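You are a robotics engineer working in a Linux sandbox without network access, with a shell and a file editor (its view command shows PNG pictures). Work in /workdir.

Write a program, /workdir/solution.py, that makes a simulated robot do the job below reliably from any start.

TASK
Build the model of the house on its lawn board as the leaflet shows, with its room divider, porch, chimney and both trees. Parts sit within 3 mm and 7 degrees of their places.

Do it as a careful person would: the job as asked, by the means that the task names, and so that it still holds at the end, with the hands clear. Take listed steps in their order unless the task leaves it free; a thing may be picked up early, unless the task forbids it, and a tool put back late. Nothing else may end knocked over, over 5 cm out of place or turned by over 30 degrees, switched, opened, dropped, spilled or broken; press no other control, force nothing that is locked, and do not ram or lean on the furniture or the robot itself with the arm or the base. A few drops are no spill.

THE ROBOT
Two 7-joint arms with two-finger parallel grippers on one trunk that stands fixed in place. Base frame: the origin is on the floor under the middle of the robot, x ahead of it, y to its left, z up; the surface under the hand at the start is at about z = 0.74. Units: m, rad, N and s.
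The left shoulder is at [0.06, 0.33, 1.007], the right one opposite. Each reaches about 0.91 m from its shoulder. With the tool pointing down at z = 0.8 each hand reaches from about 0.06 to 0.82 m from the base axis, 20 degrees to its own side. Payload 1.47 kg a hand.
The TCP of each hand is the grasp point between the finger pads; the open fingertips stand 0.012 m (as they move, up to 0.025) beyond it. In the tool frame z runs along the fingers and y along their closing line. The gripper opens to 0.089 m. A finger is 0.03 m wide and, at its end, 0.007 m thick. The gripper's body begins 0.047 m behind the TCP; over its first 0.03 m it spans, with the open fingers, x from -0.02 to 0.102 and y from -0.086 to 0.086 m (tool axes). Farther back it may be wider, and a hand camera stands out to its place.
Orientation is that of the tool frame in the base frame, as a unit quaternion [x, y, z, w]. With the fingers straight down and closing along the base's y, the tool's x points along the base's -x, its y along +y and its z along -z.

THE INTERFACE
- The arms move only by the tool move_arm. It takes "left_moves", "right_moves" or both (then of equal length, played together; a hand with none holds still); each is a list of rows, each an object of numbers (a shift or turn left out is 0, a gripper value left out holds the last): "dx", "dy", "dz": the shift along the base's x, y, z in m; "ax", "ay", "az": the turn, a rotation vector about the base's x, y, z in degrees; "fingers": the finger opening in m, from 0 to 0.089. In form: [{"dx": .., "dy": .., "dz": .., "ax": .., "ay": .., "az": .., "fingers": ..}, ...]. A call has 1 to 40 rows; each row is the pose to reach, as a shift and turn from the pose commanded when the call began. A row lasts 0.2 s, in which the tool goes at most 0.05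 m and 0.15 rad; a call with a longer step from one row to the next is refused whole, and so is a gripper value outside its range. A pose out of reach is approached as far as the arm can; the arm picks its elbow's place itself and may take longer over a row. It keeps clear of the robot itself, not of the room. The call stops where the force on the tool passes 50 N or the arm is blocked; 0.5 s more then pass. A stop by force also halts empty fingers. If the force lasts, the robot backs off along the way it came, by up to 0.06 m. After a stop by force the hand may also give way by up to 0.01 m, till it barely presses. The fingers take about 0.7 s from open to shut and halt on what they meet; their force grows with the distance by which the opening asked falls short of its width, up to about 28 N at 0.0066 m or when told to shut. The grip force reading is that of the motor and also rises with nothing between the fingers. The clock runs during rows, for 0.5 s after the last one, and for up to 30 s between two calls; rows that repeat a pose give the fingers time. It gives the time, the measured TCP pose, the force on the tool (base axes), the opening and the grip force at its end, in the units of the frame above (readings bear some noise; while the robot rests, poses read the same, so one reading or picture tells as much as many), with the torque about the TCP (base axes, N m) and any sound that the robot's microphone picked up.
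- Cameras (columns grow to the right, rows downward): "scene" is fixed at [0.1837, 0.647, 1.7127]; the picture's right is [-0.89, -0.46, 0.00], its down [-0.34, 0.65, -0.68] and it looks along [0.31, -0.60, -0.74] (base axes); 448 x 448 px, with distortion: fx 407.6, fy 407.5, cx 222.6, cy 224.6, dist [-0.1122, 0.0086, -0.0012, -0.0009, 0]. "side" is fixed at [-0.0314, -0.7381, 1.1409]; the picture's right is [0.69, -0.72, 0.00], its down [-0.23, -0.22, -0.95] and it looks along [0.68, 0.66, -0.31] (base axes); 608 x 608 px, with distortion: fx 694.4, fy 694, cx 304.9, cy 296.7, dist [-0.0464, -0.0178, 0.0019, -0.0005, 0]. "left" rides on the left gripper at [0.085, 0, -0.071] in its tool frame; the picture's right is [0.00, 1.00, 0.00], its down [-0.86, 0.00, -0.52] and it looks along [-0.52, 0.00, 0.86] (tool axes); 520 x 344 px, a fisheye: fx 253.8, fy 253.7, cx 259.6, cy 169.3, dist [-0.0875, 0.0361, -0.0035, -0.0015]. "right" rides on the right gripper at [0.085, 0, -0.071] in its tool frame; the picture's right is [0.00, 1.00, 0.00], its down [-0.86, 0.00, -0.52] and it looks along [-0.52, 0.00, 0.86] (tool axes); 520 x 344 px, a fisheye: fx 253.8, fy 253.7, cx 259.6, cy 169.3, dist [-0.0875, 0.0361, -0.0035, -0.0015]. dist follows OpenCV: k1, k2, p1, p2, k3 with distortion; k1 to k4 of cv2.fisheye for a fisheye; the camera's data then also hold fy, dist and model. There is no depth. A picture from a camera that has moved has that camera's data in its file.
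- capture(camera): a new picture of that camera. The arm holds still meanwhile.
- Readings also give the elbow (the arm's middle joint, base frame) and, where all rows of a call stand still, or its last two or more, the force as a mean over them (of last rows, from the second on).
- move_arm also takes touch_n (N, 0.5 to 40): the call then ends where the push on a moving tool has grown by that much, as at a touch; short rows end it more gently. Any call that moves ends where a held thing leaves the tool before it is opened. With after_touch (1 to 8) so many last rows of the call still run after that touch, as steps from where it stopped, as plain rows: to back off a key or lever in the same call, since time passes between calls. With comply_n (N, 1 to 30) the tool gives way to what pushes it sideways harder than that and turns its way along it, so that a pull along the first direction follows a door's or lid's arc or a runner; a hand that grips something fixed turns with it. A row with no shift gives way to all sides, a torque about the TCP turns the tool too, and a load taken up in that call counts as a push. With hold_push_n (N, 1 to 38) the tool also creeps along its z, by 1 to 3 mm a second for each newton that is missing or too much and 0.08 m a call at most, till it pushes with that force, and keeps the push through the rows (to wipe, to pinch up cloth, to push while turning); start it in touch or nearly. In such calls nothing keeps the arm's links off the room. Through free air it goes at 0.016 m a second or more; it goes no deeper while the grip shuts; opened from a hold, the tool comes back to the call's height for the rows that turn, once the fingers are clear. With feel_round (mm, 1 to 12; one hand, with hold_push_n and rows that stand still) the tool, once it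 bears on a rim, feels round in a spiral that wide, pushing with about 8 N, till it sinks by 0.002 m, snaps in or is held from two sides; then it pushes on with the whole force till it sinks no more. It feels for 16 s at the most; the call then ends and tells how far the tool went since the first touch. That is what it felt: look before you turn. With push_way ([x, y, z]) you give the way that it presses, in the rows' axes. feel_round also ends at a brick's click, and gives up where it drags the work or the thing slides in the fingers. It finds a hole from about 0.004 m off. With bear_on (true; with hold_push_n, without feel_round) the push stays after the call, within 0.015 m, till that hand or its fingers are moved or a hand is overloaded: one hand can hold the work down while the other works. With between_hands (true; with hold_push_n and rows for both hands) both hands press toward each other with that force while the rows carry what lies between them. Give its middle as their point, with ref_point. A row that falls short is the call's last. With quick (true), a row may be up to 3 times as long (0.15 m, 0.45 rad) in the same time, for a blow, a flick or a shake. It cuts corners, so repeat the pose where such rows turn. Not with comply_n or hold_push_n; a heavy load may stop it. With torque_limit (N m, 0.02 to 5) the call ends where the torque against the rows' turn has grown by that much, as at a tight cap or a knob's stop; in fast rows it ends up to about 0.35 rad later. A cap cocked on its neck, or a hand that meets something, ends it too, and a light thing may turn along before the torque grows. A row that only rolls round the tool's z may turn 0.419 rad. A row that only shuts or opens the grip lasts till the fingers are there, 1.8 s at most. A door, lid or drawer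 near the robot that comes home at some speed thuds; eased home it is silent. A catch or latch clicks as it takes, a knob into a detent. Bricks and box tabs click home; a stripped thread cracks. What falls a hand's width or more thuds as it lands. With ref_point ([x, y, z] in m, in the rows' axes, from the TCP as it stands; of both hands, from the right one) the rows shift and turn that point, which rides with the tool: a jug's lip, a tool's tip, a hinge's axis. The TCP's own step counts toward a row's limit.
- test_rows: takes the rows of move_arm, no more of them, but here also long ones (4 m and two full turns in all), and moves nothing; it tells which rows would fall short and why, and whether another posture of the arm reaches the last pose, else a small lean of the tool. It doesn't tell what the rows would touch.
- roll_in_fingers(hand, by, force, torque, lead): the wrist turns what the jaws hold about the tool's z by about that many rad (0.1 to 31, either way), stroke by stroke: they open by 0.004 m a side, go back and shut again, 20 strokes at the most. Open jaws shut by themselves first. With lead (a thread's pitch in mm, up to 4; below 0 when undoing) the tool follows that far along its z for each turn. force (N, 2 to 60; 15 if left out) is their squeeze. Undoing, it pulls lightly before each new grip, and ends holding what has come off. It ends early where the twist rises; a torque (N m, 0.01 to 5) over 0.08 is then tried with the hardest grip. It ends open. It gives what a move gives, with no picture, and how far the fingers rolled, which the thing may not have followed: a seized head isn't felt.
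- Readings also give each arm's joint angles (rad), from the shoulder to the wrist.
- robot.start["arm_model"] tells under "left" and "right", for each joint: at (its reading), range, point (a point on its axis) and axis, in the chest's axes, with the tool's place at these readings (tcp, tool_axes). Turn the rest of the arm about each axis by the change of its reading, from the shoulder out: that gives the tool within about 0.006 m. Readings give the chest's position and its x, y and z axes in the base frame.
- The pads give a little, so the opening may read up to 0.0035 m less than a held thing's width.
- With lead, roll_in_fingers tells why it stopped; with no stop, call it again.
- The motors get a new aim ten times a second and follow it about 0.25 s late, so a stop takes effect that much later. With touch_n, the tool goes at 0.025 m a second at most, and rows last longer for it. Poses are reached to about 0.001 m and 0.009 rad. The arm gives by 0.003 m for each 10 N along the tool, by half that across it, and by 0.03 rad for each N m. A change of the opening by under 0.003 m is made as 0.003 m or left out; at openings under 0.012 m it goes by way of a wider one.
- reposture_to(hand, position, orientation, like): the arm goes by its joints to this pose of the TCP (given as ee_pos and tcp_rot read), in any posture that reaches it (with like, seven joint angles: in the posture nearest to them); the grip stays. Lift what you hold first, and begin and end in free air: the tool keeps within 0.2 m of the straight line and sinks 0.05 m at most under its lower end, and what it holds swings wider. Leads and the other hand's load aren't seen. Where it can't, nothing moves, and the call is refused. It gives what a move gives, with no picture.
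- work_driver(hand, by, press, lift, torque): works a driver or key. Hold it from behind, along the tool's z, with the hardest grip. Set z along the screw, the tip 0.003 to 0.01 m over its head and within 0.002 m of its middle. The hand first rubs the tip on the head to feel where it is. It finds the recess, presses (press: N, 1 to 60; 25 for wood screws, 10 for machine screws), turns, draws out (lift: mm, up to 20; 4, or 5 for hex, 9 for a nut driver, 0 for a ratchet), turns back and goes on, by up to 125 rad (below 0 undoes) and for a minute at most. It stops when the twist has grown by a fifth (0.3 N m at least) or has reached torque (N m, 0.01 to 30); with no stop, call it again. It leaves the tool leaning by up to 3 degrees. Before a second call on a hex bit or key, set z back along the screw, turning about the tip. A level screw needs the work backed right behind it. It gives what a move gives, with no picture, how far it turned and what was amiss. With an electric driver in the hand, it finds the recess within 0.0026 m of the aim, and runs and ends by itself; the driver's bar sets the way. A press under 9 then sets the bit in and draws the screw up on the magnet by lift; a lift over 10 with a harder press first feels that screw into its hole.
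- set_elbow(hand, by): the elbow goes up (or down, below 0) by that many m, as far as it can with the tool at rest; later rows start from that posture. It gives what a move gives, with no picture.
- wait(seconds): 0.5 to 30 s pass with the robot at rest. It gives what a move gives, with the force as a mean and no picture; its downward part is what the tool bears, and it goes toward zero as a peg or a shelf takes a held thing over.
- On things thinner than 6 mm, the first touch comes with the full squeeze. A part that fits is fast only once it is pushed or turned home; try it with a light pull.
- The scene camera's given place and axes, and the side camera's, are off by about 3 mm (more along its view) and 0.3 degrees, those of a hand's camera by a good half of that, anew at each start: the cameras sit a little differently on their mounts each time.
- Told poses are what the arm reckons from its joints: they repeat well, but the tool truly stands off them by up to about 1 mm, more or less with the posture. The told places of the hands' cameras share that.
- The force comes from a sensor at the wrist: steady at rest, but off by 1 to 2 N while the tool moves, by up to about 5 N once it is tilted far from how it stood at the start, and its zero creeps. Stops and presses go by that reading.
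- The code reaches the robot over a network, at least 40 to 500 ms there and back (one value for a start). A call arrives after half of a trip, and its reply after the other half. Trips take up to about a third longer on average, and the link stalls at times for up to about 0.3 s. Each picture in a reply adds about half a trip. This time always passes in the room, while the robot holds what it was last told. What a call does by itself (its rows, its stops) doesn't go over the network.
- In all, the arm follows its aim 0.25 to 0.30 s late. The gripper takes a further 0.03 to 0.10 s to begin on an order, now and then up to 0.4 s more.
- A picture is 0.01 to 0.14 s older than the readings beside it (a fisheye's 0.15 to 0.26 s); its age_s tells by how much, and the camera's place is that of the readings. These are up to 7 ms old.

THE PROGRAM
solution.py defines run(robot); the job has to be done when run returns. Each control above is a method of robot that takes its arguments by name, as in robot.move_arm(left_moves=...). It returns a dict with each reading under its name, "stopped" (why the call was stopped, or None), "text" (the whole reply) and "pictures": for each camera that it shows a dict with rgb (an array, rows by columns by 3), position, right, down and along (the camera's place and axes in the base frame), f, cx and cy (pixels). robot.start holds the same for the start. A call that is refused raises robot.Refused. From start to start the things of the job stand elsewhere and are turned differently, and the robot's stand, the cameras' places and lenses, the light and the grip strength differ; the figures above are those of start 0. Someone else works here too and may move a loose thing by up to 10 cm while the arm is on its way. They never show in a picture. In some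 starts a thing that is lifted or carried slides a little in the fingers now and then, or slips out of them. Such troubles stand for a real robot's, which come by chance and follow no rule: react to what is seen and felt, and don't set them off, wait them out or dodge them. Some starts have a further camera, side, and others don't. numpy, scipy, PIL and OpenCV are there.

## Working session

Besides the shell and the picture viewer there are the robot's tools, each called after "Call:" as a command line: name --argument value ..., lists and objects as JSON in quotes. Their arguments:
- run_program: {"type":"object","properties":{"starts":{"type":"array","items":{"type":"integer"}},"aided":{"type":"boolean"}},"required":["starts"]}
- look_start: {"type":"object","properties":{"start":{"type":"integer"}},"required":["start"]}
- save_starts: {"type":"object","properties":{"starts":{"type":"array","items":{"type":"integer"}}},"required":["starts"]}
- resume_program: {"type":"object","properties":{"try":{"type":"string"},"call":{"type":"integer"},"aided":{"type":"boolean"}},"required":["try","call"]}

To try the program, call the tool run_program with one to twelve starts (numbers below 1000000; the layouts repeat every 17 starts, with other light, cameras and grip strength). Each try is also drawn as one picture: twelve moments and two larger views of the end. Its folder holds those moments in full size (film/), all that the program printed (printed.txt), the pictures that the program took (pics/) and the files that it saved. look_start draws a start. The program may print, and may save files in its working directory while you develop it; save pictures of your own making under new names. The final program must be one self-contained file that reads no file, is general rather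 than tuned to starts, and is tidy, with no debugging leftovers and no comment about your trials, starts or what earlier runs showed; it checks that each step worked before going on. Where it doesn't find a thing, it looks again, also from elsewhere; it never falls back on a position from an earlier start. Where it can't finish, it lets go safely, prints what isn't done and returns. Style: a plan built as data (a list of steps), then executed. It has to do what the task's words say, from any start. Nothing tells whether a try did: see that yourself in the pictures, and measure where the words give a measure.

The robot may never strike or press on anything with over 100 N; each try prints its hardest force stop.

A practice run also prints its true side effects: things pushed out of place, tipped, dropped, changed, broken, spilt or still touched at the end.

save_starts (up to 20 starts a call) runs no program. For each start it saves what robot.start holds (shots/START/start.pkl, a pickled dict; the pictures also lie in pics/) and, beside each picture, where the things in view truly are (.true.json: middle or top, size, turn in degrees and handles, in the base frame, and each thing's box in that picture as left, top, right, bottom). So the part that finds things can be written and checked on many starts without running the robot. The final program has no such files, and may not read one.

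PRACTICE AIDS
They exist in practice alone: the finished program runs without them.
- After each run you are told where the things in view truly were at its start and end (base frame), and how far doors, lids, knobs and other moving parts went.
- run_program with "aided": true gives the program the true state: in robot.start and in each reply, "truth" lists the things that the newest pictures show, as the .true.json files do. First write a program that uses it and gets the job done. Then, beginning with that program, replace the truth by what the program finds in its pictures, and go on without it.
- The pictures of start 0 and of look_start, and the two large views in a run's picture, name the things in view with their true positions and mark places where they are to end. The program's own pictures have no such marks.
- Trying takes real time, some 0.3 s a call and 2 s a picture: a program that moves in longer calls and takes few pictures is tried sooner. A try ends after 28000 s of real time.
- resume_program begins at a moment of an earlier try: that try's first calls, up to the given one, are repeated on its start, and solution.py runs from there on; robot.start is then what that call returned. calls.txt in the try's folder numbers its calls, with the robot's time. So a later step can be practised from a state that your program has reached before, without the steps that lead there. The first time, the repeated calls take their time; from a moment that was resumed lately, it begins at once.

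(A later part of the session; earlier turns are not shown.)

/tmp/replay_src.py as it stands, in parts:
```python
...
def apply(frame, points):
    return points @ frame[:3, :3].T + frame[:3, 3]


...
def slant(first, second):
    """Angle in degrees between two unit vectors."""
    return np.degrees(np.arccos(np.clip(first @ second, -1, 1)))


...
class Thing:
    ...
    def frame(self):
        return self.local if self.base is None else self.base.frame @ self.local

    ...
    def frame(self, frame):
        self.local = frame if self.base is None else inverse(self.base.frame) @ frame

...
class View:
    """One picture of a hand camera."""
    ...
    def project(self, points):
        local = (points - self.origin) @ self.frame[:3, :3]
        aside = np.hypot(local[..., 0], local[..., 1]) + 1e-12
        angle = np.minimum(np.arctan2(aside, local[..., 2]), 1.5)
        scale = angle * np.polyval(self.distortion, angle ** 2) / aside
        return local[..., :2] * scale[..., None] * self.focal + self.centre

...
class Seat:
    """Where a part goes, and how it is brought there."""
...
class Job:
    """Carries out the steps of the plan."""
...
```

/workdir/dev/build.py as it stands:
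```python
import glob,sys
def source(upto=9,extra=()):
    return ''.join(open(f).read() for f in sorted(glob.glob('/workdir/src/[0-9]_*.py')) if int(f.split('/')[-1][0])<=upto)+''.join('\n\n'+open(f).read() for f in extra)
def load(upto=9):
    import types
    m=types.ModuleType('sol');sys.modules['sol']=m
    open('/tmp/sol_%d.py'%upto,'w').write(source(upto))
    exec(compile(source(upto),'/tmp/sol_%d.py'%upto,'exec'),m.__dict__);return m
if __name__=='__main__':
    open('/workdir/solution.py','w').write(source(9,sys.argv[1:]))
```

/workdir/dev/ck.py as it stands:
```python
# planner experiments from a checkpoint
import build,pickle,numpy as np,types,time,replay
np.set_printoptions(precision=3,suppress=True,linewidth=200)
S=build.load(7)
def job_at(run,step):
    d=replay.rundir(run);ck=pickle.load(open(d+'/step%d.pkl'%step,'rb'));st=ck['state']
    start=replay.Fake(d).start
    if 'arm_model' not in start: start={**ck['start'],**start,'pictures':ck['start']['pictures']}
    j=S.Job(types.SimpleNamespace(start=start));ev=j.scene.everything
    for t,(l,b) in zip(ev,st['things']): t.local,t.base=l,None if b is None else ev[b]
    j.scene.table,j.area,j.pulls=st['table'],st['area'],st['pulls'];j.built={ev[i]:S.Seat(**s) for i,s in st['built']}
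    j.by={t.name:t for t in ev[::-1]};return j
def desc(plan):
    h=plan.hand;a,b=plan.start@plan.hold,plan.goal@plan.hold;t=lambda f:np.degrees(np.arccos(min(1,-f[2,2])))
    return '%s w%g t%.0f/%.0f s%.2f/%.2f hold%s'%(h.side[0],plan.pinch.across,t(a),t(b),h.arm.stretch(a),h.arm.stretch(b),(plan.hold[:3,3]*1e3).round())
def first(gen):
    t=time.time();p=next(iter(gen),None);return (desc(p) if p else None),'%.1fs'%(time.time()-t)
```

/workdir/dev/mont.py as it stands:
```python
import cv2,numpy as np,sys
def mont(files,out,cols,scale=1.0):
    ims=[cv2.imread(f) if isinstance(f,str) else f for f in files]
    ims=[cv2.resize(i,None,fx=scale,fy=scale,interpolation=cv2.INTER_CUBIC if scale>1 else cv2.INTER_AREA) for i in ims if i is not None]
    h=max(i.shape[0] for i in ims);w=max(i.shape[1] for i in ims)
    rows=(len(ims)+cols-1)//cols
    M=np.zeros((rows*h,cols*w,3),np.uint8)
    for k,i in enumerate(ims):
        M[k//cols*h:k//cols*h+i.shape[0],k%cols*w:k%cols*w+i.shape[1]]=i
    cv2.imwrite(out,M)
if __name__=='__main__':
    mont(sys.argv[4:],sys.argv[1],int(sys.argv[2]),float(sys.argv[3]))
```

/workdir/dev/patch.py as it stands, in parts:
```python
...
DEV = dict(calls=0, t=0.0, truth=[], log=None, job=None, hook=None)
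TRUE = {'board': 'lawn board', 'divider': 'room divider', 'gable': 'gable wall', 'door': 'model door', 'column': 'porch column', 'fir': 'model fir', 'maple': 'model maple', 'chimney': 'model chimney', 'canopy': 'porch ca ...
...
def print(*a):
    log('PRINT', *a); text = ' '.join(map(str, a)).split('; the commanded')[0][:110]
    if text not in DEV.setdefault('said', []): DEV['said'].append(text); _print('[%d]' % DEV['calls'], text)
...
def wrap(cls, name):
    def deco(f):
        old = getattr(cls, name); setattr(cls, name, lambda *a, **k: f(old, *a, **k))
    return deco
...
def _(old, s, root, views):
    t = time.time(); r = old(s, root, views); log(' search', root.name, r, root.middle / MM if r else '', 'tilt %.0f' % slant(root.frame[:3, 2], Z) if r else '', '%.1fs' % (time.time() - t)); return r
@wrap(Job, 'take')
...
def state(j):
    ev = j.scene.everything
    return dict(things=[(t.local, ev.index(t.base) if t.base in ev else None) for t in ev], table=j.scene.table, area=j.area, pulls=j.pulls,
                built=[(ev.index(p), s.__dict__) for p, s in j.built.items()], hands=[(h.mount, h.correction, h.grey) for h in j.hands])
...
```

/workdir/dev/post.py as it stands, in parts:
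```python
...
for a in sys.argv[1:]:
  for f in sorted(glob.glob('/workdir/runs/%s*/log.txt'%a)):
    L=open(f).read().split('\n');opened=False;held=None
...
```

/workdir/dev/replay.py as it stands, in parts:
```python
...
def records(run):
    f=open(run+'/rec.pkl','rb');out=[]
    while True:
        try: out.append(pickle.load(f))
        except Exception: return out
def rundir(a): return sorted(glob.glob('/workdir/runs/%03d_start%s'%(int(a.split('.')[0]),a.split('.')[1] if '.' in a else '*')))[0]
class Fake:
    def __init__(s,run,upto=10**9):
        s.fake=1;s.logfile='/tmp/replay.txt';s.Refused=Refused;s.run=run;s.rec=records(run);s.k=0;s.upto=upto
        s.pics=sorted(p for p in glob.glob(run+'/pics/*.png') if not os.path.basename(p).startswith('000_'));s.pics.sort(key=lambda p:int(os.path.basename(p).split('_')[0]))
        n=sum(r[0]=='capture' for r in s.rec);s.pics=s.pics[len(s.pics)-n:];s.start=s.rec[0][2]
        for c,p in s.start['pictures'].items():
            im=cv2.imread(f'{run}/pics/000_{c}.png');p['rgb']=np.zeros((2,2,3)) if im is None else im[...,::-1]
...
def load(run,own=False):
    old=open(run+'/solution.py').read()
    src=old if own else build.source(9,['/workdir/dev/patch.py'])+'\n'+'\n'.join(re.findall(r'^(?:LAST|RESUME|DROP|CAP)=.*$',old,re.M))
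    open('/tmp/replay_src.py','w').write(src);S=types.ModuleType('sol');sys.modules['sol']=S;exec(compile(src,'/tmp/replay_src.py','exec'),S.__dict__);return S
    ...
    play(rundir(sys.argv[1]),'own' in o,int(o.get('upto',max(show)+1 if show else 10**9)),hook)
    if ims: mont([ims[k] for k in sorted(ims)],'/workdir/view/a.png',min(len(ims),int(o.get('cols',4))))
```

Call:
run_program --starts '[2,14,0,3,5,7,8,9,10,12,13,16]' --aided true

```text
start 2: the program ran to its end; ended at 343 s after 199 calls; force stops 0; side effects: none; picture: runs/014_start2/film.png
truly, at the start (base frame, m): room divider middle [0.629, 0.394, 0.784], turned -120.0 degrees; doorway wall middle [0.667, 0.372, 0.788], turned -120.0 degrees; window wall middle [0.705, 0.35, 0.788], turned -120.0 degrees; gable wall middle [0.743, 0.328, 0.806], turned -120.0 degrees; gable wall middle [0.781, 0.306, 0.806], turned -120.0 degrees; model door middle [0.544, -0.145, 0.777], turned -89.0 degrees; porch column middle [0.544, -0.201, 0.782], turned -89.0 degrees; porch column middle [0.545, -0.257, 0.782], turned -89.0 degrees; model fir middle [0.521, -0.03, 0.765], turned 173.0 degrees; model maple middle [0.515, -0.39, 0.772], turned 32.0 degrees; model chimney middle [0.601, -0.257, 0.818], turned -89.0 degrees; porch canopy middle [0.52, -0.038, 0.745], turned -116.0 degrees; model roof middle [0.739, -0.332, 0.771], turned -100.0 degrees; small parts holder middle [0.572, -0.201, 0.749], turned -89.0 degrees; lawn board middle [0.68, 0.05, 0.75], turned -90.0 degrees; wall holder middle [0.705, 0.35, 0.749], turned -120.0 degrees
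truly, at the end (base frame, m): room divider middle [0.705, 0.084, 0.786], turned 180.0 degrees; doorway wall middle [0.654, 0.05, 0.79], turned -90.0 degrees; window wall middle [0.705, 0.35, 0.788], turned -120.0 degrees; gable wall middle [0.743, 0.328, 0.806], turned -120.0 degrees; gable wall middle [0.781, 0.306, 0.806], turned -120.0 degrees; model door middle [0.563, -0.071, 0.744], turned -5.0 degrees; porch column middle [0.545, -0.201, 0.782], turned -89.0 degrees; porch column middle [0.545, -0.257, 0.782], turned -89.0 degrees; model fir middle [0.523, 0.276, 0.755], turned -151.0 degrees; model maple middle [0.515, -0.39, 0.772], turned 32.0 degrees; model chimney middle [0.601, -0.257, 0.818], turned -89.0 degrees; porch canopy middle [0.505, -0.09, 0.745], turned -131.0 degrees; model roof middle [0.739, -0.332, 0.771], turned -100.0 degrees
[80] door: FORCED DROP
[132] door: it has moved
[134] door: it is not where it was
[144] door: there is no way to take it to its place
[144] SKIPPED the door could not be done
[189] pull on the board: there is no place to put the door
[195] Stopped, because the pull on the board could not be done.
[195] Not done: draw_near board, build window wall, build gable, build gable, push_back rack, inspect, build column,

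start 14: the program ran to its end; ended at 357 s after 152 calls; force stops 0; side effects: none; picture: runs/014_start14/film.png
truly, at the start (base frame, m): room divider middle [0.593, 0.361, 0.784], turned -91.0 degrees; doorway wall middle [0.637, 0.36, 0.788], turned -91.0 degrees; window wall middle [0.681, 0.359, 0.788], turned -91.0 degrees; gable wall middle [0.725, 0.359, 0.806], turned -91.0 degrees; gable wall middle [0.769, 0.358, 0.806], turned -91.0 degrees; model door middle [0.561, -0.157, 0.777], turned -84.0 degrees; porch column middle [0.567, -0.213, 0.782], turned -84.0 degrees; porch column middle [0.572, -0.269, 0.782], turned -84.0 degrees; model fir middle [0.555, -0.351, 0.755], turned -86.0 degrees; model maple middle [0.622, -0.208, 0.782], turned -84.0 degrees; model chimney middle [0.628, -0.263, 0.818], turned -84.0 degrees; porch canopy middle [0.552, 0.033, 0.745], turned -49.0 degrees; model roof middle [0.779, -0.299, 0.771], turned -101.0 degrees; small parts holder middle [0.595, -0.21, 0.749], turned -84.0 degrees; lawn board middle [0.73, 0.05, 0.75], turned -90.0 degrees; wall holder middle [0.681, 0.359, 0.749], turned -91.0 degrees
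truly, at the end (base frame, m): room divider middle [0.655, 0.235, 0.744], turned -180.0 degrees; doorway wall middle [0.704, 0.05, 0.79], turned -90.0 degrees; window wall middle [0.645, 0.361, 0.788], turned -92.0 degrees; gable wall middle [0.689, 0.359, 0.806], turned -91.0 degrees; gable wall middle [0.733, 0.358, 0.806], turned -91.0 degrees; model door middle [0.617, -0.092, 0.752], turned -96.0 degrees; porch column middle [0.567, -0.213, 0.782], turned -84.0 degrees; porch column middle [0.572, -0.269, 0.782], turned -84.0 degrees; model fir middle [0.555, -0.351, 0.755], turned -86.0 degrees; model maple middle [0.622, -0.208, 0.782], turned -84.0 degrees; model chimney middle [0.628, -0.263, 0.818], turned -84.0 degrees; porch canopy middle [0.634, -0.449, 0.745], turned -90.0 degrees; model roof middle [0.779, -0.299, 0.771], turned -101.0 degrees
[49] divider: FORCED DROP
[61] divider: there is no way to take it to its place
[61] SKIPPED the divider could not be done
[74] door: FORCED DROP
[86] door: there is no way to take it to its place
[86] SKIPPED the door could not be done
[148] pull on the board: there is no place to put the door
[148] Stopped, because the pull on the board could not be done.
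[148] Not done: draw_near board, build window wall, build gable, build gable, push_back rack, inspect, build column,

start 0: the program ran to its end; ended at 999 s after 573 calls; force stops 0; side effects: none; picture: runs/014_start0/film.png
truly, at the start (base frame, m): room divider middle [0.603, 0.296, 0.784], turned -92.0 degrees; doorway wall middle [0.647, 0.295, 0.788], turned -92.0 degrees; window wall middle [0.691, 0.293, 0.788], turned -92.0 degrees; gable wall middle [0.735, 0.291, 0.806], turned -92.0 degrees; gable wall middle [0.779, 0.289, 0.806], turned -92.0 degrees; model door middle [0.482, -0.214, 0.777], turned -90.0 degrees; porch column middle [0.482, -0.27, 0.782], turned -90.0 degrees; porch column middle [0.482, -0.326, 0.782], turned -90.0 degrees; model fir middle [0.441, -0.135, 0.755], turned -34.0 degrees; model maple middle [0.464, -0.421, 0.772], turned 47.0 degrees; model chimney middle [0.538, -0.326, 0.818], turned -90.0 degrees; porch canopy middle [0.476, 0.026, 0.745], turned -96.0 degrees; model roof middle [0.682, -0.34, 0.771], turned 111.0 degrees; small parts holder middle [0.51, -0.27, 0.749], turned -90.0 degrees; lawn board middle [0.63, 0.0, 0.75], turned -90.0 degrees
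truly, at the end (base frame, m): room divider middle [0.655, 0.035, 0.786], turned 180.0 degrees; doorway wall middle [0.604, 0.0, 0.79], turned -90.0 degrees; window wall middle [0.706, 0.0, 0.79], turned -90.0 degrees; gable wall middle [0.655, -0.081, 0.808], turned 180.0 degrees; gable wall middle [0.655, 0.081, 0.808], turned 180.0 degrees; model door middle [0.604, 0.0, 0.779], turned -90.0 degrees; porch column middle [0.576, 0.028, 0.784], turned -90.0 degrees; porch column middle [0.506, -0.209, 0.763], turned 179.0 degrees; model fir middle [0.575, 0.122, 0.795], turned 70.0 degrees; model maple middle [0.575, -0.122, 0.784], turned 78.0 degrees; model chimney middle [0.683, -0.051, 0.82], turned -90.0 degrees; porch canopy middle [0.554, 0.004, 0.765], turned 125.0 degrees; model roof middle [0.655, 0.0, 0.847], turned -90.0 degrees; small parts holder middle [0.51, -0.27, 0.749], turned -90.0 degrees; lawn board middle [0.63, 0.0, 0.75], turned -90.0 degrees; leaflet middle [0.945, -0.203, 0.873], turned -99.0 degrees
[190] gable: the left hand was stopped: stopped in row 6 (left hand): the held thing left the tool
[339] column: FORCED DROP
[354] column: it is not where it was
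[363] column: there is no way to take it to its place
[363] SKIPPED the column could not be done
[378] canopy: FORCED DROP
[391] canopy: there is no way to take it to its place
[391] SKIPPED the canopy could not be done
[519] fir: FORCED DROP
[573] CRASH AttributeError: 'NoneType' object has no attribute 'name'

start 3: the program ran to its end; ended at 432 s after 257 calls; force stops 0; side effects: none; picture: runs/014_start3/film.png
truly, at the start (base frame, m): room divider middle [0.659, 0.25, 0.784], turned -86.0 degrees; doorway wall middle [0.703, 0.253, 0.788], turned -86.0 degrees; window wall middle [0.747, 0.256, 0.788], turned -86.0 degrees; gable wall middle [0.791, 0.259, 0.806], turned -86.0 degrees; gable wall middle [0.835, 0.261, 0.806], turned -86.0 degrees; model door middle [0.476, -0.264, 0.777], turned -95.0 degrees; porch column middle [0.471, -0.32, 0.782], turned -95.0 degrees; porch column middle [0.466, -0.376, 0.782], turned -95.0 degrees; model fir middle [0.464, 0.025, 0.755], turned 6.0 degrees; model maple middle [0.48, -0.081, 0.782], turned -83.0 degrees; model chimney middle [0.522, -0.381, 0.818], turned -95.0 degrees; porch canopy middle [0.47, -0.107, 0.745], turned -97.0 degrees; model roof middle [0.657, -0.404, 0.771], turned -97.0 degrees; small parts holder middle [0.499, -0.322, 0.749], turned -95.0 degrees; lawn board middle [0.63, -0.05, 0.75], turned -90.0 degrees
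truly, at the end (base frame, m): room divider middle [0.655, -0.016, 0.786], turned 180.0 degrees; doorway wall middle [0.604, -0.051, 0.79], turned -90.0 degrees; window wall middle [0.706, -0.051, 0.79], turned -90.0 degrees; gable wall middle [0.655, -0.132, 0.808], turned -180.0 degrees; gable wall middle [0.793, 0.163, 0.759], turned -28.0 degrees; model door middle [0.558, -0.172, 0.764], turned -94.0 degrees; porch column middle [0.471, -0.32, 0.782], turned -95.0 degrees; porch column middle [0.466, -0.376, 0.782], turned -95.0 degrees; model fir middle [0.464, 0.025, 0.755], turned 6.0 degrees; model maple middle [0.48, -0.081, 0.782], turned -83.0 degrees; model chimney middle [0.522, -0.381, 0.818], turned -95.0 degrees; porch canopy middle [0.47, -0.107, 0.745], turned -97.0 degrees; model roof middle [0.657, -0.404, 0.771], turned -97.0 degrees; small parts holder middle [0.499, -0.322, 0.749], turned -95.0 degrees; lawn board middle [0.63, -0.05, 0.75], turned -90.0 degrees; leaflet middle [0.907, -0.231, 0.873], turned -97.0 degrees
[85] door: FORCED DROP
[98] door: there is no way to take it to its place
[98] SKIPPED the door could not be done
[232] gable: FORCED DROP
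[242] gable: there is no way to take it to its place
[242] SKIPPED the gable could not be done
[257] CRASH AttributeError: 'NoneType' object has no attribute 'name'

start 5: the program ran to its end; ended at 607 s after 389 calls; force stops 0; side effects: none; picture: runs/014_start5/film.png
truly, at the start (base frame, m): room divider middle [0.694, 0.403, 0.784], turned -124.0 degrees; doorway wall middle [0.731, 0.379, 0.788], turned -124.0 degrees; window wall middle [0.767, 0.354, 0.788], turned -124.0 degrees; gable wall middle [0.803, 0.329, 0.806], turned -124.0 degrees; gable wall middle [0.84, 0.304, 0.806], turned -124.0 degrees; model door middle [0.524, -0.155, 0.777], turned -91.0 degrees; porch column middle [0.522, -0.211, 0.782], turned -91.0 degrees; porch column middle [0.521, -0.266, 0.782], turned -91.0 degrees; model fir middle [0.553, -0.375, 0.755], turned -23.0 degrees; model maple middle [0.53, 0.062, 0.772], turned 138.0 degrees; model chimney middle [0.577, -0.268, 0.818], turned -91.0 degrees; porch canopy middle [0.522, -0.064, 0.745], turned 111.0 degrees; model roof middle [0.728, -0.295, 0.771], turned -116.0 degrees; small parts holder middle [0.55, -0.211, 0.749], turned -91.0 degrees; lawn board middle [0.68, 0.05, 0.75], turned -90.0 degrees
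truly, at the end (base frame, m): room divider middle [0.556, 0.248, 0.774], turned 16.0 degrees; doorway wall middle [0.607, 0.053, 0.79], turned -90.0 degrees; window wall middle [0.552, 0.146, 0.764], turned -98.0 degrees; gable wall middle [0.8, 0.332, 0.806], turned -124.0 degrees; gable wall middle [0.825, 0.314, 0.806], turned -124.0 degrees; model door middle [0.602, 0.053, 0.779], turned -90.0 degrees; porch column middle [0.522, -0.21, 0.782], turned -91.0 degrees; porch column middle [0.521, -0.266, 0.782], turned -91.0 degrees; model fir middle [0.553, -0.375, 0.755], turned -23.0 degrees; model maple middle [0.58, -0.155, 0.782], turned 116.0 degrees; model chimney middle [0.577, -0.268, 0.818], turned -91.0 degrees; porch canopy middle [0.505, -0.059, 0.745], turned 90.0 degrees; model roof middle [0.728, -0.295, 0.771], turned -116.0 degrees; small parts holder middle [0.55, -0.211, 0.749], turned -91.0 degrees; lawn board middle [0.628, 0.053, 0.75], turned -90.0 degrees
[49] divider: FORCED DROP
[61] divider: it is not where it was
[105] SKIPPED the divider could not be done
[197] pull on the board: the left hand was stopped: stopped in row 5 (left hand): the held thing left the tool
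[223] window wall: the fingers met something
[328] window wall: FORCED DROP
[328] SKIPPED the window wall could not be done
[335] gable: the fingers met something
[375] gable: the left hand can't reach that far
[377] gable: there is no way to take it to its place
[379] SKIPPED the gable could not be done
[389] CRASH AttributeError: 'NoneType' object has no attribute 'name'

start 7: the program ran to its end; ended at 636 s after 414 calls; force stops 1, the hardest at 50 N; side effects: none; picture: runs/014_start7/film.png
truly, at the start (base frame, m): room divider middle [0.582, 0.362, 0.784], turned -104.0 degrees; doorway wall middle [0.624, 0.351, 0.788], turned -104.0 degrees; window wall middle [0.667, 0.34, 0.788], turned -104.0 degrees; gable wall middle [0.709, 0.329, 0.806], turned -104.0 degrees; gable wall middle [0.752, 0.318, 0.806], turned -104.0 degrees; model door middle [0.481, -0.174, 0.777], turned -91.0 degrees; porch column middle [0.48, -0.23, 0.782], turned -91.0 degrees; porch column middle [0.479, -0.286, 0.782], turned -91.0 degrees; model fir middle [0.474, -0.351, 0.758], turned -169.0 degrees; model maple middle [0.781, -0.104, 0.772], turned -101.0 degrees; model chimney middle [0.535, -0.287, 0.818], turned -91.0 degrees; porch canopy middle [0.472, 0.071, 0.745], turned 103.0 degrees; model roof middle [0.676, -0.307, 0.771], turned -70.0 degrees; small parts holder middle [0.508, -0.231, 0.749], turned -91.0 degrees; lawn board middle [0.63, 0.05, 0.75], turned -90.0 degrees
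truly, at the end (base frame, m): room divider middle [0.463, 0.212, 0.744], turned 2.0 degrees; doorway wall middle [0.604, 0.05, 0.79], turned -90.0 degrees; window wall middle [0.706, 0.05, 0.79], turned 90.0 degrees; gable wall middle [0.655, -0.031, 0.808], turned 180.0 degrees; gable wall middle [0.653, 0.131, 0.815], turned 83.0 degrees; model door middle [0.604, 0.05, 0.779], turned -90.0 degrees; porch column middle [0.48, -0.23, 0.782], turned -91.0 degrees; porch column middle [0.479, -0.286, 0.782], turned -91.0 degrees; model fir middle [0.474, -0.351, 0.758], turned -169.0 degrees; model maple middle [0.781, -0.104, 0.772], turned -101.0 degrees; model chimney middle [0.535, -0.287, 0.818], turned -91.0 degrees; porch canopy middle [0.472, 0.071, 0.745], turned 103.0 degrees; model roof middle [0.676, -0.307, 0.771], turned -70.0 degrees; small parts holder middle [0.508, -0.231, 0.749], turned -91.0 degrees; lawn board middle [0.63, 0.05, 0.75], turned -90.0 degrees; leaflet middle [0.947, -0.18, 0.873], turned -98.0 degrees
[34] divider: FORCED DROP
[80] divider: there is no way to take it to its place
[94] divider: it has moved
[105] divider: the fingers closed on 0.0 mm
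[131] SKIPPED the divider could not be done
[175] doorway wall: the fingers met something
[235] window wall: FORCED DROP
[294] gable: FORCED DROP
[414] CRASH AttributeError: 'NoneType' object has no attribute 'name'

start 8: the program ran to its end; ended at 392 s after 241 calls; force stops 0; side effects: none; picture: runs/014_start8/film.png
truly, at the start (base frame, m): room divider middle [0.503, 0.373, 0.784], turned -97.0 degrees; doorway wall middle [0.547, 0.368, 0.788], turned -97.0 degrees; window wall middle [0.59, 0.363, 0.788], turned -97.0 degrees; gable wall middle [0.634, 0.358, 0.806], turned -97.0 degrees; gable wall middle [0.678, 0.353, 0.806], turned -97.0 degrees; model door middle [0.422, -0.154, 0.777], turned -87.0 degrees; porch column middle [0.425, -0.21, 0.782], turned -87.0 degrees; porch column middle [0.428, -0.265, 0.782], turned -87.0 degrees; model fir middle [0.384, 0.068, 0.755], turned 165.0 degrees; model maple middle [0.481, -0.207, 0.782], turned -87.0 degrees; model chimney middle [0.484, -0.263, 0.818], turned -87.0 degrees; porch canopy middle [0.428, -0.05, 0.745], turned -98.0 degrees; model roof middle [0.621, -0.23, 0.771], turned -85.0 degrees; small parts holder middle [0.453, -0.208, 0.749], turned -87.0 degrees; lawn board middle [0.58, 0.05, 0.75], turned -90.0 degrees; wall holder middle [0.59, 0.363, 0.749], turned -97.0 degrees
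truly, at the end (base frame, m): room divider middle [0.605, 0.085, 0.786], turned -180.0 degrees; doorway wall middle [0.554, 0.05, 0.79], turned -90.0 degrees; window wall middle [0.656, 0.05, 0.79], turned -90.0 degrees; gable wall middle [0.759, 0.213, 0.744], turned -28.0 degrees; gable wall middle [0.698, 0.315, 0.762], turned 139.0 degrees; model door middle [0.409, -0.101, 0.75], turned 174.0 degrees; porch column middle [0.425, -0.21, 0.782], turned -87.0 degrees; porch column middle [0.428, -0.265, 0.782], turned -87.0 degrees; model fir middle [0.384, 0.068, 0.755], turned 165.0 degrees; model maple middle [0.481, -0.207, 0.782], turned -87.0 degrees; model chimney middle [0.484, -0.263, 0.818], turned -87.0 degrees; porch canopy middle [0.428, -0.05, 0.745], turned -99.0 degrees; model roof middle [0.621, -0.23, 0.771], turned -85.0 degrees; small parts holder middle [0.453, -0.208, 0.749], turned -87.0 degrees; lawn board middle [0.58, 0.05, 0.75], turned -90.0 degrees; leaflet middle [0.876, -0.098, 0.873], turned -101.0 degrees
[35] divider: FORCED DROP
[93] door: FORCED DROP
[106] door: there is no place to put the canopy
[106] SKIPPED the door could not be done
[202] gable: FORCED DROP
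[212] gable: there is no way to take it to its place
[212] SKIPPED the gable could not be done
[241] CRASH AttributeError: 'NoneType' object has no attribute 'name'

start 9: the program ran to its end; ended at 1005 s after 541 calls; force stops 0; side effects: model fir on the floor; picture: runs/014_start9/film.png
truly, at the start (base frame, m): room divider middle [0.673, 0.219, 0.784], turned -86.0 degrees; doorway wall middle [0.717, 0.222, 0.788], turned -86.0 degrees; window wall middle [0.761, 0.225, 0.788], turned -86.0 degrees; gable wall middle [0.805, 0.229, 0.806], turned -86.0 degrees; gable wall middle [0.849, 0.232, 0.806], turned -86.0 degrees; model door middle [0.509, -0.249, 0.777], turned -89.0 degrees; porch column middle [0.51, -0.305, 0.782], turned -89.0 degrees; porch column middle [0.511, -0.361, 0.782], turned -89.0 degrees; model fir middle [0.505, -0.153, 0.765], turned -171.0 degrees; model maple middle [0.52, -0.451, 0.772], turned 141.0 degrees; model chimney middle [0.567, -0.36, 0.818], turned -89.0 degrees; porch canopy middle [0.514, -0.14, 0.745], turned -110.0 degrees; model roof middle [0.701, -0.357, 0.771], turned 88.0 degrees; small parts holder middle [0.538, -0.304, 0.749], turned -89.0 degrees
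truly, at the end (base frame, m): room divider middle [0.54, 0.374, 0.744], turned 0.0 degrees; doorway wall middle [0.637, -0.051, 0.79], turned -90.0 degrees; window wall middle [0.74, -0.052, 0.79], turned -90.0 degrees; gable wall middle [0.688, -0.132, 0.808], turned 0.0 degrees; gable wall middle [0.689, 0.029, 0.808], turned 180.0 degrees; model door middle [0.637, -0.051, 0.779], turned -90.0 degrees; porch column middle [0.505, -0.311, 0.783], turned -86.0 degrees; porch column middle [0.511, -0.361, 0.782], turned -89.0 degrees; model fir middle [0.485, 0.404, 0.015], turned 2.0 degrees; model maple middle [0.52, -0.451, 0.772], turned 141.0 degrees; model chimney middle [0.567, -0.36, 0.818], turned -89.0 degrees; porch canopy middle [0.556, -0.247, 0.763], turned 58.0 degrees; model roof middle [0.701, -0.357, 0.771], turned 88.0 degrees; small parts holder middle [0.538, -0.304, 0.749], turned -89.0 degrees; lawn board middle [0.664, -0.051, 0.75], turned -90.0 degrees; leaflet middle [0.977, -0.25, 0.873], turned -92.0 degrees
[50] divider: FORCED DROP
[74] divider: there is no way to take it to its place
[88] divider: it has moved
[163] SKIPPED the divider could not be done
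[178] door: FORCED DROP
[312] pull on the board: FORCED DROP
[359] window wall: FORCED DROP
[460] gable: FORCED DROP
[541] CRASH AttributeError: 'NoneType' object has no attribute 'name'

start 10: the program ran to its end; ended at 1629 s after 990 calls; force stops 0; side effects: none; picture: runs/014_start10/film.png
truly, at the start (base frame, m): room divider middle [0.605, 0.295, 0.784], turned -123.0 degrees; doorway wall middle [0.641, 0.27, 0.788], turned -123.0 degrees; window wall middle [0.678, 0.246, 0.788], turned -123.0 degrees; gable wall middle [0.715, 0.222, 0.806], turned -123.0 degrees; gable wall middle [0.751, 0.198, 0.806], turned -123.0 degrees; model door middle [0.414, -0.276, 0.777], turned -95.0 degrees; porch column middle [0.409, -0.332, 0.782], turned -95.0 degrees; porch column middle [0.404, -0.388, 0.782], turned -95.0 degrees; model fir middle [0.438, 0.017, 0.755], turned 47.0 degrees; model maple middle [0.491, -0.493, 0.772], turned -89.0 degrees; model chimney middle [0.46, -0.393, 0.818], turned -95.0 degrees; porch canopy middle [0.406, -0.072, 0.745], turned -4.0 degrees; model roof middle [0.635, -0.349, 0.771], turned 58.0 degrees; small parts holder middle [0.437, -0.335, 0.749], turned -95.0 degrees; lawn board middle [0.58, -0.05, 0.75], turned -90.0 degrees; leaflet middle [0.907, -0.317, 0.873], turned -98.0 degrees
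truly, at the end (base frame, m): room divider middle [0.605, -0.015, 0.786], turned -180.0 degrees; doorway wall middle [0.554, -0.05, 0.79], turned -90.0 degrees; window wall middle [0.656, -0.05, 0.79], turned 90.0 degrees; gable wall middle [0.605, -0.131, 0.808], turned -180.0 degrees; gable wall middle [0.605, 0.031, 0.808], turned 180.0 degrees; model door middle [0.559, -0.05, 0.764], turned -90.0 degrees; porch column middle [0.526, -0.031, 0.786], turned -80.0 degrees; porch column middle [0.459, -0.249, 0.772], turned -75.0 degrees; model fir middle [0.525, 0.072, 0.795], turned 39.0 degrees; model maple middle [0.525, -0.172, 0.784], turned -55.0 degrees; model chimney middle [0.633, -0.1, 0.82], turned -90.0 degrees; porch canopy middle [0.526, -0.062, 0.794], turned -90.0 degrees; model roof middle [0.68, -0.286, 0.771], turned -152.0 degrees; lawn board middle [0.58, -0.05, 0.75], turned -90.0 degrees; small parts holder middle [0.437, -0.335, 0.749], turned -95.0 degrees
[35] divider: FORCED DROP
[95] door: FORCED DROP
[225] door: it does not go home
[264] door: it does not sit well
[277] door: the fingers closed on 0.0 mm
[314] SKIPPED the door could not be done
[328] doorway wall: FORCED DROP
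[412] window wall: FORCED DROP
[518] gable: FORCED DROP
[577] The door has left its place.
[577] door: there is no way to take it to its place
[577] Not done: the door could not be done.
[626] column: FORCED DROP
[639] column: there is no way to take it to its place
[639] SKIPPED the column could not be done
[653] canopy: FORCED DROP
[692] canopy: it has moved
[731] canopy: it did not stay in its place
[743] canopy: there is no way to take it to its place
[743] SKIPPED the canopy could not be done
[758] roof: FORCED DROP
[769] roof: there is no way to take it to its place
[769] SKIPPED the roof could not be done
[859] fir: FORCED DROP
[912] The column has left its place.
[925] column: it has moved
[928] column: it is not where it was
[959] column: the column is nowhere to be seen
[990] Not done: the column could not be done.
[990] CRASH AttributeError: 'NoneType' object has no attribute 'name'

start 12: the program ran to its end; ended at 1036 s after 665 calls; force stops 0; side effects: none; picture: runs/014_start12/film.png
truly, at the start (base frame, m): room divider middle [0.609, 0.206, 0.784], turned -103.0 degrees; doorway wall middle [0.652, 0.196, 0.788], turned -103.0 degrees; window wall middle [0.695, 0.186, 0.788], turned -103.0 degrees; gable wall middle [0.738, 0.176, 0.806], turned -103.0 degrees; gable wall middle [0.781, 0.166, 0.806], turned -103.0 degrees; model door middle [0.465, -0.307, 0.777], turned -96.0 degrees; porch column middle [0.459, -0.363, 0.782], turned -96.0 degrees; porch column middle [0.453, -0.419, 0.782], turned -96.0 degrees; model fir middle [0.44, -0.472, 0.755], turned -142.0 degrees; model maple middle [0.77, -0.275, 0.772], turned 85.0 degrees; model chimney middle [0.509, -0.425, 0.818], turned -96.0 degrees; porch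 canopy middle [0.479, -0.15, 0.745], turned -88.0 degrees; model roof middle [0.666, -0.421, 0.771], turned -2.0 degrees; small parts holder middle [0.487, -0.366, 0.749], turned -96.0 degrees; lawn board middle [0.63, -0.1, 0.75], turned -90.0 degrees
truly, at the end (base frame, m): room divider middle [0.656, -0.065, 0.786], turned 180.0 degrees; doorway wall middle [0.604, -0.1, 0.79], turned -90.0 degrees; window wall middle [0.707, -0.1, 0.79], turned -90.0 degrees; gable wall middle [0.656, -0.181, 0.808], turned -180.0 degrees; gable wall middle [0.655, -0.019, 0.808], turned 180.0 degrees; model door middle [0.604, -0.1, 0.779], turned -90.0 degrees; porch column middle [0.577, -0.072, 0.784], turned -90.0 degrees; porch column middle [0.577, -0.128, 0.784], turned -44.0 degrees; model fir middle [0.575, 0.022, 0.795], turned 19.0 degrees; model maple middle [0.576, -0.222, 0.784], turned 106.0 degrees; model chimney middle [0.684, -0.151, 0.82], turned -90.0 degrees; porch canopy middle [0.577, -0.1, 0.813], turned -89.0 degrees; model roof middle [0.656, -0.101, 0.847], turned -90.0 degrees; small parts holder middle [0.487, -0.366, 0.749], turned -96.0 degrees
[81] door: FORCED DROP
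[121] door: it has moved
[131] door: the fingers met something
[504] chimney: FORCED DROP
[517] chimney: it has moved
[665] The house is built.

start 13: the program ran to its end; ended at 559 s after 304 calls; force stops 0; side effects: none; picture: runs/014_start13/film.png
truly, at the start (base frame, m): room divider middle [0.556, 0.161, 0.784], turned -91.0 degrees; doorway wall middle [0.6, 0.161, 0.788], turned -91.0 degrees; window wall middle [0.644, 0.16, 0.788], turned -91.0 degrees; gable wall middle [0.688, 0.159, 0.806], turned -91.0 degrees; gable wall middle [0.732, 0.159, 0.806], turned -91.0 degrees; model door middle [0.493, -0.325, 0.777], turned -91.0 degrees; porch column middle [0.491, -0.381, 0.782], turned -91.0 degrees; porch column middle [0.49, -0.437, 0.782], turned -91.0 degrees; model fir middle [0.445, -0.252, 0.755], turned -97.0 degrees; model maple middle [0.498, -0.512, 0.772], turned 128.0 degrees; model chimney middle [0.546, -0.438, 0.818], turned -91.0 degrees; porch canopy middle [0.46, -0.017, 0.745], turned -99.0 degrees; model roof middle [0.678, -0.427, 0.771], turned -88.0 degrees; small parts holder middle [0.519, -0.382, 0.749], turned -91.0 degrees; lawn board middle [0.63, -0.1, 0.75], turned -90.0 degrees; wall holder middle [0.644, 0.16, 0.749], turned -91.0 degrees
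truly, at the end (base frame, m): room divider middle [0.655, -0.065, 0.786], turned 180.0 degrees; doorway wall middle [0.604, -0.1, 0.79], turned -90.0 degrees; window wall middle [0.767, -0.075, 0.756], turned -77.0 degrees; gable wall middle [0.655, -0.181, 0.808], turned 0.0 degrees; gable wall middle [0.71, 0.071, 0.764], turned 6.0 degrees; model door middle [0.604, -0.1, 0.779], turned -90.0 degrees; porch column middle [0.491, -0.381, 0.782], turned -91.0 degrees; porch column middle [0.49, -0.437, 0.782], turned -91.0 degrees; model fir middle [0.445, -0.252, 0.755], turned -97.0 degrees; model maple middle [0.498, -0.512, 0.772], turned 128.0 degrees; model chimney middle [0.546, -0.438, 0.818], turned -91.0 degrees; porch canopy middle [0.46, -0.017, 0.745], turned -99.0 degrees; model roof middle [0.678, -0.427, 0.771], turned -88.0 degrees; small parts holder middle [0.519, -0.382, 0.749], turned -91.0 degrees; lawn board middle [0.63, -0.1, 0.75], turned -90.0 degrees; leaflet middle [0.945, -0.366, 0.873], turned -104.0 degrees
[147] window wall: FORCED DROP
[168] window wall: the window wall is nowhere to be seen
[180] window wall: it has moved
[187] SKIPPED the window wall could not be done
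[190] gable: it has moved
[203] gable: FORCED DROP
[298] gable: there is no way to take it to its place
[298] SKIPPED the gable could not be done
[304] CRASH AttributeError: 'NoneType' object has no attribute 'name'

start 16: the program ran to its end; ended at 481 s after 317 calls; force stops 0; side effects: none; picture: runs/014_start16/film.png
truly, at the start (base frame, m): room divider middle [0.456, 0.285, 0.784], turned -80.0 degrees; doorway wall middle [0.5, 0.292, 0.788], turned -80.0 degrees; window wall middle [0.543, 0.3, 0.788], turned -80.0 degrees; gable wall middle [0.586, 0.308, 0.806], turned -80.0 degrees; gable wall middle [0.63, 0.315, 0.806], turned -80.0 degrees; model door middle [0.382, -0.206, 0.777], turned -80.0 degrees; porch column middle [0.392, -0.262, 0.782], turned -80.0 degrees; porch column middle [0.401, -0.317, 0.782], turned -80.0 degrees; model fir middle [0.394, -0.381, 0.755], turned 117.0 degrees; model maple middle [0.391, -0.132, 0.772], turned 103.0 degrees; model chimney middle [0.456, -0.307, 0.818], turned -80.0 degrees; porch canopy middle [0.358, 0.039, 0.745], turned -127.0 degrees; model roof middle [0.585, -0.367, 0.771], turned -102.0 degrees; wall holder middle [0.543, 0.3, 0.749], turned -80.0 degrees; small parts holder middle [0.419, -0.257, 0.749], turned -80.0 degrees; lawn board middle [0.53, 0.0, 0.75], turned -90.0 degrees
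truly, at the end (base frame, m): room divider middle [0.555, 0.035, 0.786], turned -180.0 degrees; doorway wall middle [0.504, 0.0, 0.79], turned -90.0 degrees; window wall middle [0.606, 0.0, 0.79], turned -90.0 degrees; gable wall middle [0.642, 0.182, 0.764], turned -128.0 degrees; gable wall middle [0.555, 0.081, 0.808], turned 180.0 degrees; model door middle [0.504, -0.001, 0.779], turned -90.0 degrees; porch column middle [0.391, -0.262, 0.782], turned -80.0 degrees; porch column middle [0.401, -0.317, 0.782], turned -80.0 degrees; model fir middle [0.394, -0.381, 0.755], turned 117.0 degrees; model maple middle [0.391, -0.132, 0.772], turned 103.0 degrees; model chimney middle [0.456, -0.307, 0.818], turned -80.0 degrees; porch canopy middle [0.358, 0.039, 0.745], turned -127.0 degrees; model roof middle [0.585, -0.367, 0.771], turned -102.0 degrees; small parts holder middle [0.419, -0.257, 0.749], turned -80.0 degrees; lawn board middle [0.53, 0.0, 0.75], turned -90.0 degrees; wall holder middle [0.543, 0.3, 0.749], turned -80.0 degrees
[70] door: FORCED DROP
[126] doorway wall: FORCED DROP
[197] window wall: FORCED DROP
[260] gable: FORCED DROP
[272] gable: there is no way to take it to its place
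[272] SKIPPED the gable could not be done
[317] CRASH AttributeError: 'NoneType' object has no attribute 'name'
```

```bash
cd /workdir/dev; export OMP_NUM_THREADS=1 OPENBLAS_NUM_THREADS=1; cat >> patch.py <<'E'
@wrap(Job, 'choose')
def _(old, j, part, goal):
    if part.base is None:
        c = [t for t in DEV['truth'] if t['name'] == TRUE.get(part.name, part.name)]
        pickle.dump(dict(state=state(j), part=j.scene.everything.index(part), goal=goal, start=DEV['start'], truth=c), open(DEV.get('casedir', '') + 'case%d.pkl' % DEV['calls'], 'wb'))
    return old(j, part, goal)
E
cat > x.py <<'E'
import replay,sys,os,pickle,time
for a in sys.argv[1:]:
    run=replay.rundir(a);S=replay.load(run,True);r=replay.Fake(run);r.S=S;S.DEV['sightfile']='/dev/null';r.logfile='/tmp/replay%s.txt'%a
    old=S.Job.choose
    def choose(j,part,goal,S=S,old=old,run=run):
        if part.base is None:
            c=[t for t in S.DEV['truth'] if t['name']==S.TRUE.get(part.name,part.name)]
            pickle.dump(dict(state=S.state(j),part=j.scene.everything.index(part),goal=goal,start=S.DEV['start'],truth=c),open(run+'/case%d.pkl'%S.DEV['calls'],'wb'))
        return old(j,part,goal)
    S.Job.choose=choose;t=time.time()
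    try: S.run(r)
    except replay.End: pass
    print('DONE',a,S.DEV['calls'],time.time()-t,flush=True)
E
(python3 x.py 14.2 14.14 14.3 14.5 14.7 14.8 14.13 > /tmp/o1 2>&1 &  python3 x.py 14.0 14.9 14.10 14.16 14.12 > /tmp/o2 2>&1 &) ; for s in 2 14 0 3 5 7 8 9 10 12 13 16; do tail -1 ../runs/014_start$s/log.txt; done
```

```text
 199   343 END real 404 cpu 59
 152   356 END real 428 cpu 85
 573   999 END real 1067 cpu 221
 257   431 END real 1472 cpu 851
 389   606 END real 614 cpu 78
 414   635 END real 677 cpu 91
 241   392 END real 496 cpu 78
 541  1004 END real 856 cpu 104
 990  1628 END real 1519 cpu 323
 665  1036 END real 1081 cpu 188
 304   558 END real 593 cpu 85
 317   481 END real 557 cpu 82
```

```bash
cd /workdir/runs; awk '/FORCED/{f=1} f' 014_start7/log.txt | awk '/SKIPPED/{exit} 1' | grep "TAKE\|PRINT\|search\|grip\|inhand" | cut -c1-170 | head -50
```

```text
  34    80 PRINT divider: FORCED DROP
  35    81   grip l 0.012 w11.9 F [0.3, 0.2, 0.2]
  46    96  search divider True [593.  223.8 757.5] tilt 87 2.5s
  46    96 TAKE divider left tilt 15/0 stretch 0.70/0.59 hold [  0.  -16.8  34. ] to [462.1 499.6 744.4]
  54   110   grip l 0 w67.9 F [0.3, 0.3, -0.2]
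  60   120   inhand divider true [2.6 0.3 0. ] est [0.5 0.1 0.3] [-0.1  0.4  0.3] tilt 90 90
  63   126   grip l 0.082 w82.1 F [0.1, 0.3, 0.0]
  65   128 TAKE divider left tilt 0/45 stretch 0.62/0.63 hold [-25.  -18.3  34. ] to [480.   24.  926.3]
  76   147   grip l 0 w67.9 F [0.0, 0.3, 0.2]
  79   153   inhand divider true [1.4 1.1 0.4] est [-0.4  0.  -0.3] [-0.1 -0.3  0.1] tilt 45 45
  80   155 PRINT divider: there is no way to take it to its place
  86   174   grip l 0.082 w82.1 F [1.0, -0.2, 1.4]
  88   176   grip l 0.089 w88.7 F [0.0, 0.4, -0.9]
  89   178 TAKE divider left tilt 46/10 stretch 0.49/0.82 hold [ 2.4 -0.  71.4] to [657.   84.2 752.3]
  94   185  search divider True [489.1 451.6 744.8] tilt 90 0.9s
  94   185 PRINT divider: it has moved
  95   187   grip l 0.0308 w30.7 F [-0.6, 0.1, -0.3]
  96   188 TAKE divider left tilt 1/45 stretch 0.61/0.63 hold [-25.  -18.3  34. ] to [480.   24.  926.3]
 105   201   grip l 0 w0.0 F [0.4, 0.7, 0.0]
 105   201 PRINT divider: the fingers closed on 0.0 mm
 106   202   grip l 0.012 w11.6 F [0.4, 0.8, 1.4]
 107   204 TAKE divider left tilt 0/45 stretch 0.60/0.63 hold [-25.  -18.3  34. ] to [480.   24.  926.3]
 110   207  search divider True [502.2 479.9 744.2] tilt 90 1.3s
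 110   207 PRINT divider: it has moved
 110   207 TAKE divider left tilt 2/45 stretch 0.63/0.63 hold [-25.  -18.3  34. ] to [480.   24.  926.3]
 118   217   grip l 0 w67.9 F [0.1, 0.0, 0.2]
 121   223   inhand divider true [1.8 0.7 0.7] est [-0.2 -0.   0.3] [-0.  -0.5  0.2] tilt 45 45
 122   225 PRINT divider: there is no way to take it to its place
 128   242   grip l 0.082 w82.1 F [1.1, -0.5, 1.4]
 130   245   grip l 0.089 w88.7 F [0.2, 0.7, -0.5]
```

```bash
cd /workdir/dev; export OMP_NUM_THREADS=1 OPENBLAS_NUM_THREADS=1; cat > case.py <<'E'
# cases of loose parts saved by choose()
import build,pickle,glob,sys,types,time,numpy as np,cv2,replay,os
from ck import S,desc,first
from mont import mont
def load(a):
    run,call=a.split(':');d=replay.rundir(run);c=pickle.load(open(d+'/case%s.pkl'%call,'rb'));st=c['state']
    j=S.Job(types.SimpleNamespace(start={**replay.records(d)[0][2],**c['start']}));ev=j.scene.everything
    for t,(l,b) in zip(ev,st['things']): t.local,t.base=l,None if b is None else ev[b]
    j.scene.table,j.area,j.pulls=st['table'],st['area'],st['pulls'];j.built={ev[i]:S.Seat(**s) for i,s in st['built']}
    j.by={t.name:t for t in ev[::-1]};return j,ev[c['part']],c['goal'],c
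def picture(a,part,size=300):
    run,call=a.split(':');d=replay.rundir(run);R=replay.records(d);caps=[k for k,r in enumerate(R) if r[0]=='capture']
    pics=sorted((p for p in glob.glob(d+'/pics/*.png') if not os.path.basename(p).startswith('000_')),key=lambda p:int(os.path.basename(p).split('_')[0]))[-len(caps):]
    best=None
    for k,p in [(k,p) for k,p in zip(caps,pics) if k<=int(call)][-4:]:
        pic=dict(R[k][2]['pictures'][R[k][1]['camera']]);pic['rgb']=cv2.imread(p)[...,::-1];v=S.View(pic,np.eye(4));px=v.project(part.middle)
        sc=np.linalg.norm(part.middle-v.origin)*(1+np.linalg.norm(px-v.centre)/150)
        if best is None or sc<best[0]: best=sc,v,px
    _,v,px=best;r=int(max(45,(part.shape.radius+.05)*254/np.linalg.norm(part.middle-v.origin)))
    im=cv2.getRectSubPix(np.clip(255*(v.image[...,::-1]/255)**.7,0,255).astype(np.uint8),(2*r,2*r),tuple(map(float,px)));s=size/(2*r);im=cv2.resize(im,(size,size),interpolation=cv2.INTER_CUBIC)
    for q in v.project(S.apply(part.frame,part.shape.hull[::max(1,len(part.shape.hull)//16)])): cv2.circle(im,tuple(((q-px+r)*s).astype(int)),2,(0,255,255),-1)
    im=im[::-1,::-1].copy();cv2.putText(im,a+' '+part.name,(3,14),0,.5,(0,0,255),1);return im
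def listing(runs):
    return ['%d.%s:%d'%(int(d.split('/')[-1][:3]),d.split('start')[1],k) for r in runs for d in sorted(glob.glob('/workdir/runs/%s'%r)) for k in sorted(int(f.split('case')[-1][:-4]) for f in glob.glob(d+'/case*.pkl'))]
if __name__=='__main__':
    ims=[]
    for a in sys.argv[1:]:
        j,part,goal,c=load(a);ims.append(picture(a,part));t=min(c['truth'],key=lambda t:np.linalg.norm(t['centre']-part.middle),default=None)
        print(a,part.name,(part.middle*1e3).round(),'tilt %.0f'%S.slant(part.frame[:3,2],S.Z),'true',t and ((part.middle-t['centre'])*1e3).round(),t and t['tilt'])
    mont(ims,'/workdir/view/a.png',5)
E
sleep 420; cat /tmp/o1 /tmp/o2 | grep "DONE\|diverged"; python3 -c "
import case;print(*case.listing(['014*']))"
```

```text
DONE 14.2 199 50.88524627685547
DONE 14.14 152 75.91637969017029
DONE 14.0 573 207.75496125221252
DONE 14.9 541 96.7960319519043
14.0:200 14.0:352 14.0:363 14.0:391 14.0:468 14.0:503 14.0:532 14.10:47 14.10:108 14.10:338 14.10:422 14.10:530 14.14:61 14.14:86 14.2:92 14.2:129 14.2:132 14.2:144 14.3:98 14.9:62 14.9:83 14.9:90 14.9:112 14.9:119 14.9:191 14.9:369 14.9:470
```

```bash
cd /workdir/dev; export OMP_NUM_THREADS=1 OPENBLAS_NUM_THREADS=1; sleep 500; cat /tmp/o1 /tmp/o2 | grep "DONE\|diverged"; python3 -c "
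import case;print(*case.listing(['014*']))"
```

```text
DONE 14.2 199 50.88524627685547
DONE 14.14 152 75.91637969017029
DONE 14.0 573 207.75496125221252
DONE 14.9 541 96.7960319519043
DONE 14.10 990 329.9270701408386
DONE 14.16 317 81.56040668487549
DONE 14.12 665 194.2826497554779
14.0:200 14.0:352 14.0:363 14.0:391 14.0:468 14.0:503 14.0:532 14.10:47 14.10:108 14.10:338 14.10:422 14.10:530 14.10:639 14.10:666 14.10:692 14.10:695 14.10:743 14.10:769 14.10:811 14.10:843 14.10:871 14.10:923 14.10:925 14.10:938 14.10:969 14.12:94 14.12:123 14.12:133 14.12:136 14.12:413 14.12:453 14.12:514 14.12:517 14.12:521 14.12:561 14.12:598 14.14:61 14.14:86 14.16:83 14.16:138 14.16:207 14.16:272 14.2:92 14.2:129 14.2:132 14.2:144 14.3:98 14.9:62 14.9:83 14.9:90 14.9:112 14.9:119 14.9:191 14.9:369 14.9:470
```

```bash
cd /workdir/dev; export OMP_NUM_THREADS=1 OPENBLAS_NUM_THREADS=1; pkill -f x.py; (python3 x.py 14.5 14.7 > /tmp/o1 2>&1 &  python3 x.py 14.8 14.13 > /tmp/o2 2>&1 &) ; python3 case.py 14.0:352 14.0:363 14.0:391 14.10:639 14.10:743 14.10:769 14.14:61 14.14:86 14.16:272 14.2:92 14.2:144 14.3:98 14.9:62 14.10:108 14.12:94
```

```text
14.0:352 column [401. 168. 764.] tilt 91 true [-175.  140.  -20.] 0
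14.0:363 canopy [479.  27. 741.] tilt 2 true [ 3.  1. -4.] 0
14.0:391 roof [ 683. -341.  771.] tilt 0 true [ 1. -1. -0.] 0
14.10:639 canopy [407. -74. 742.] tilt 2 true [ 1. -2. -3.] 0
14.10:743 roof [ 634. -351.  771.] tilt 0 true [-1. -2.  0.] 0
14.10:769 roof [ 693. -289.  777.] tilt 130 true [13. -3.  6.] 180
14.14:61 divider [657. 234. 743.] tilt 89 true [ 2. -1. -1.] 90
14.14:86 door [618. -92. 750.] tilt 90 true [ 1.  0. -2.] 90
14.16:272 gable [643. 181. 763.] tilt 89 true [ 1. -1. -1.] 90
14.2:92 door [554. -76. 752.] tilt 91 true [ 1. -2. -0.] 90
14.2:144 door [564. -72. 745.] tilt 90 true [ 1. -1.  1.] 90
14.3:98 door [ 558. -175.  763.] tilt 88 true [ 0. -3. -1.] 90
14.9:62 divider [506.  62. 743.] tilt 90 true [ 2. -2. -1.] 90
14.10:108 door [ 534. -125.  764.] tilt 89 true [ 1. -1. -0.] 90
14.12:94 door [ 509. -207.  743.] tilt 88 true [ 7.  3. -1.] 90
```

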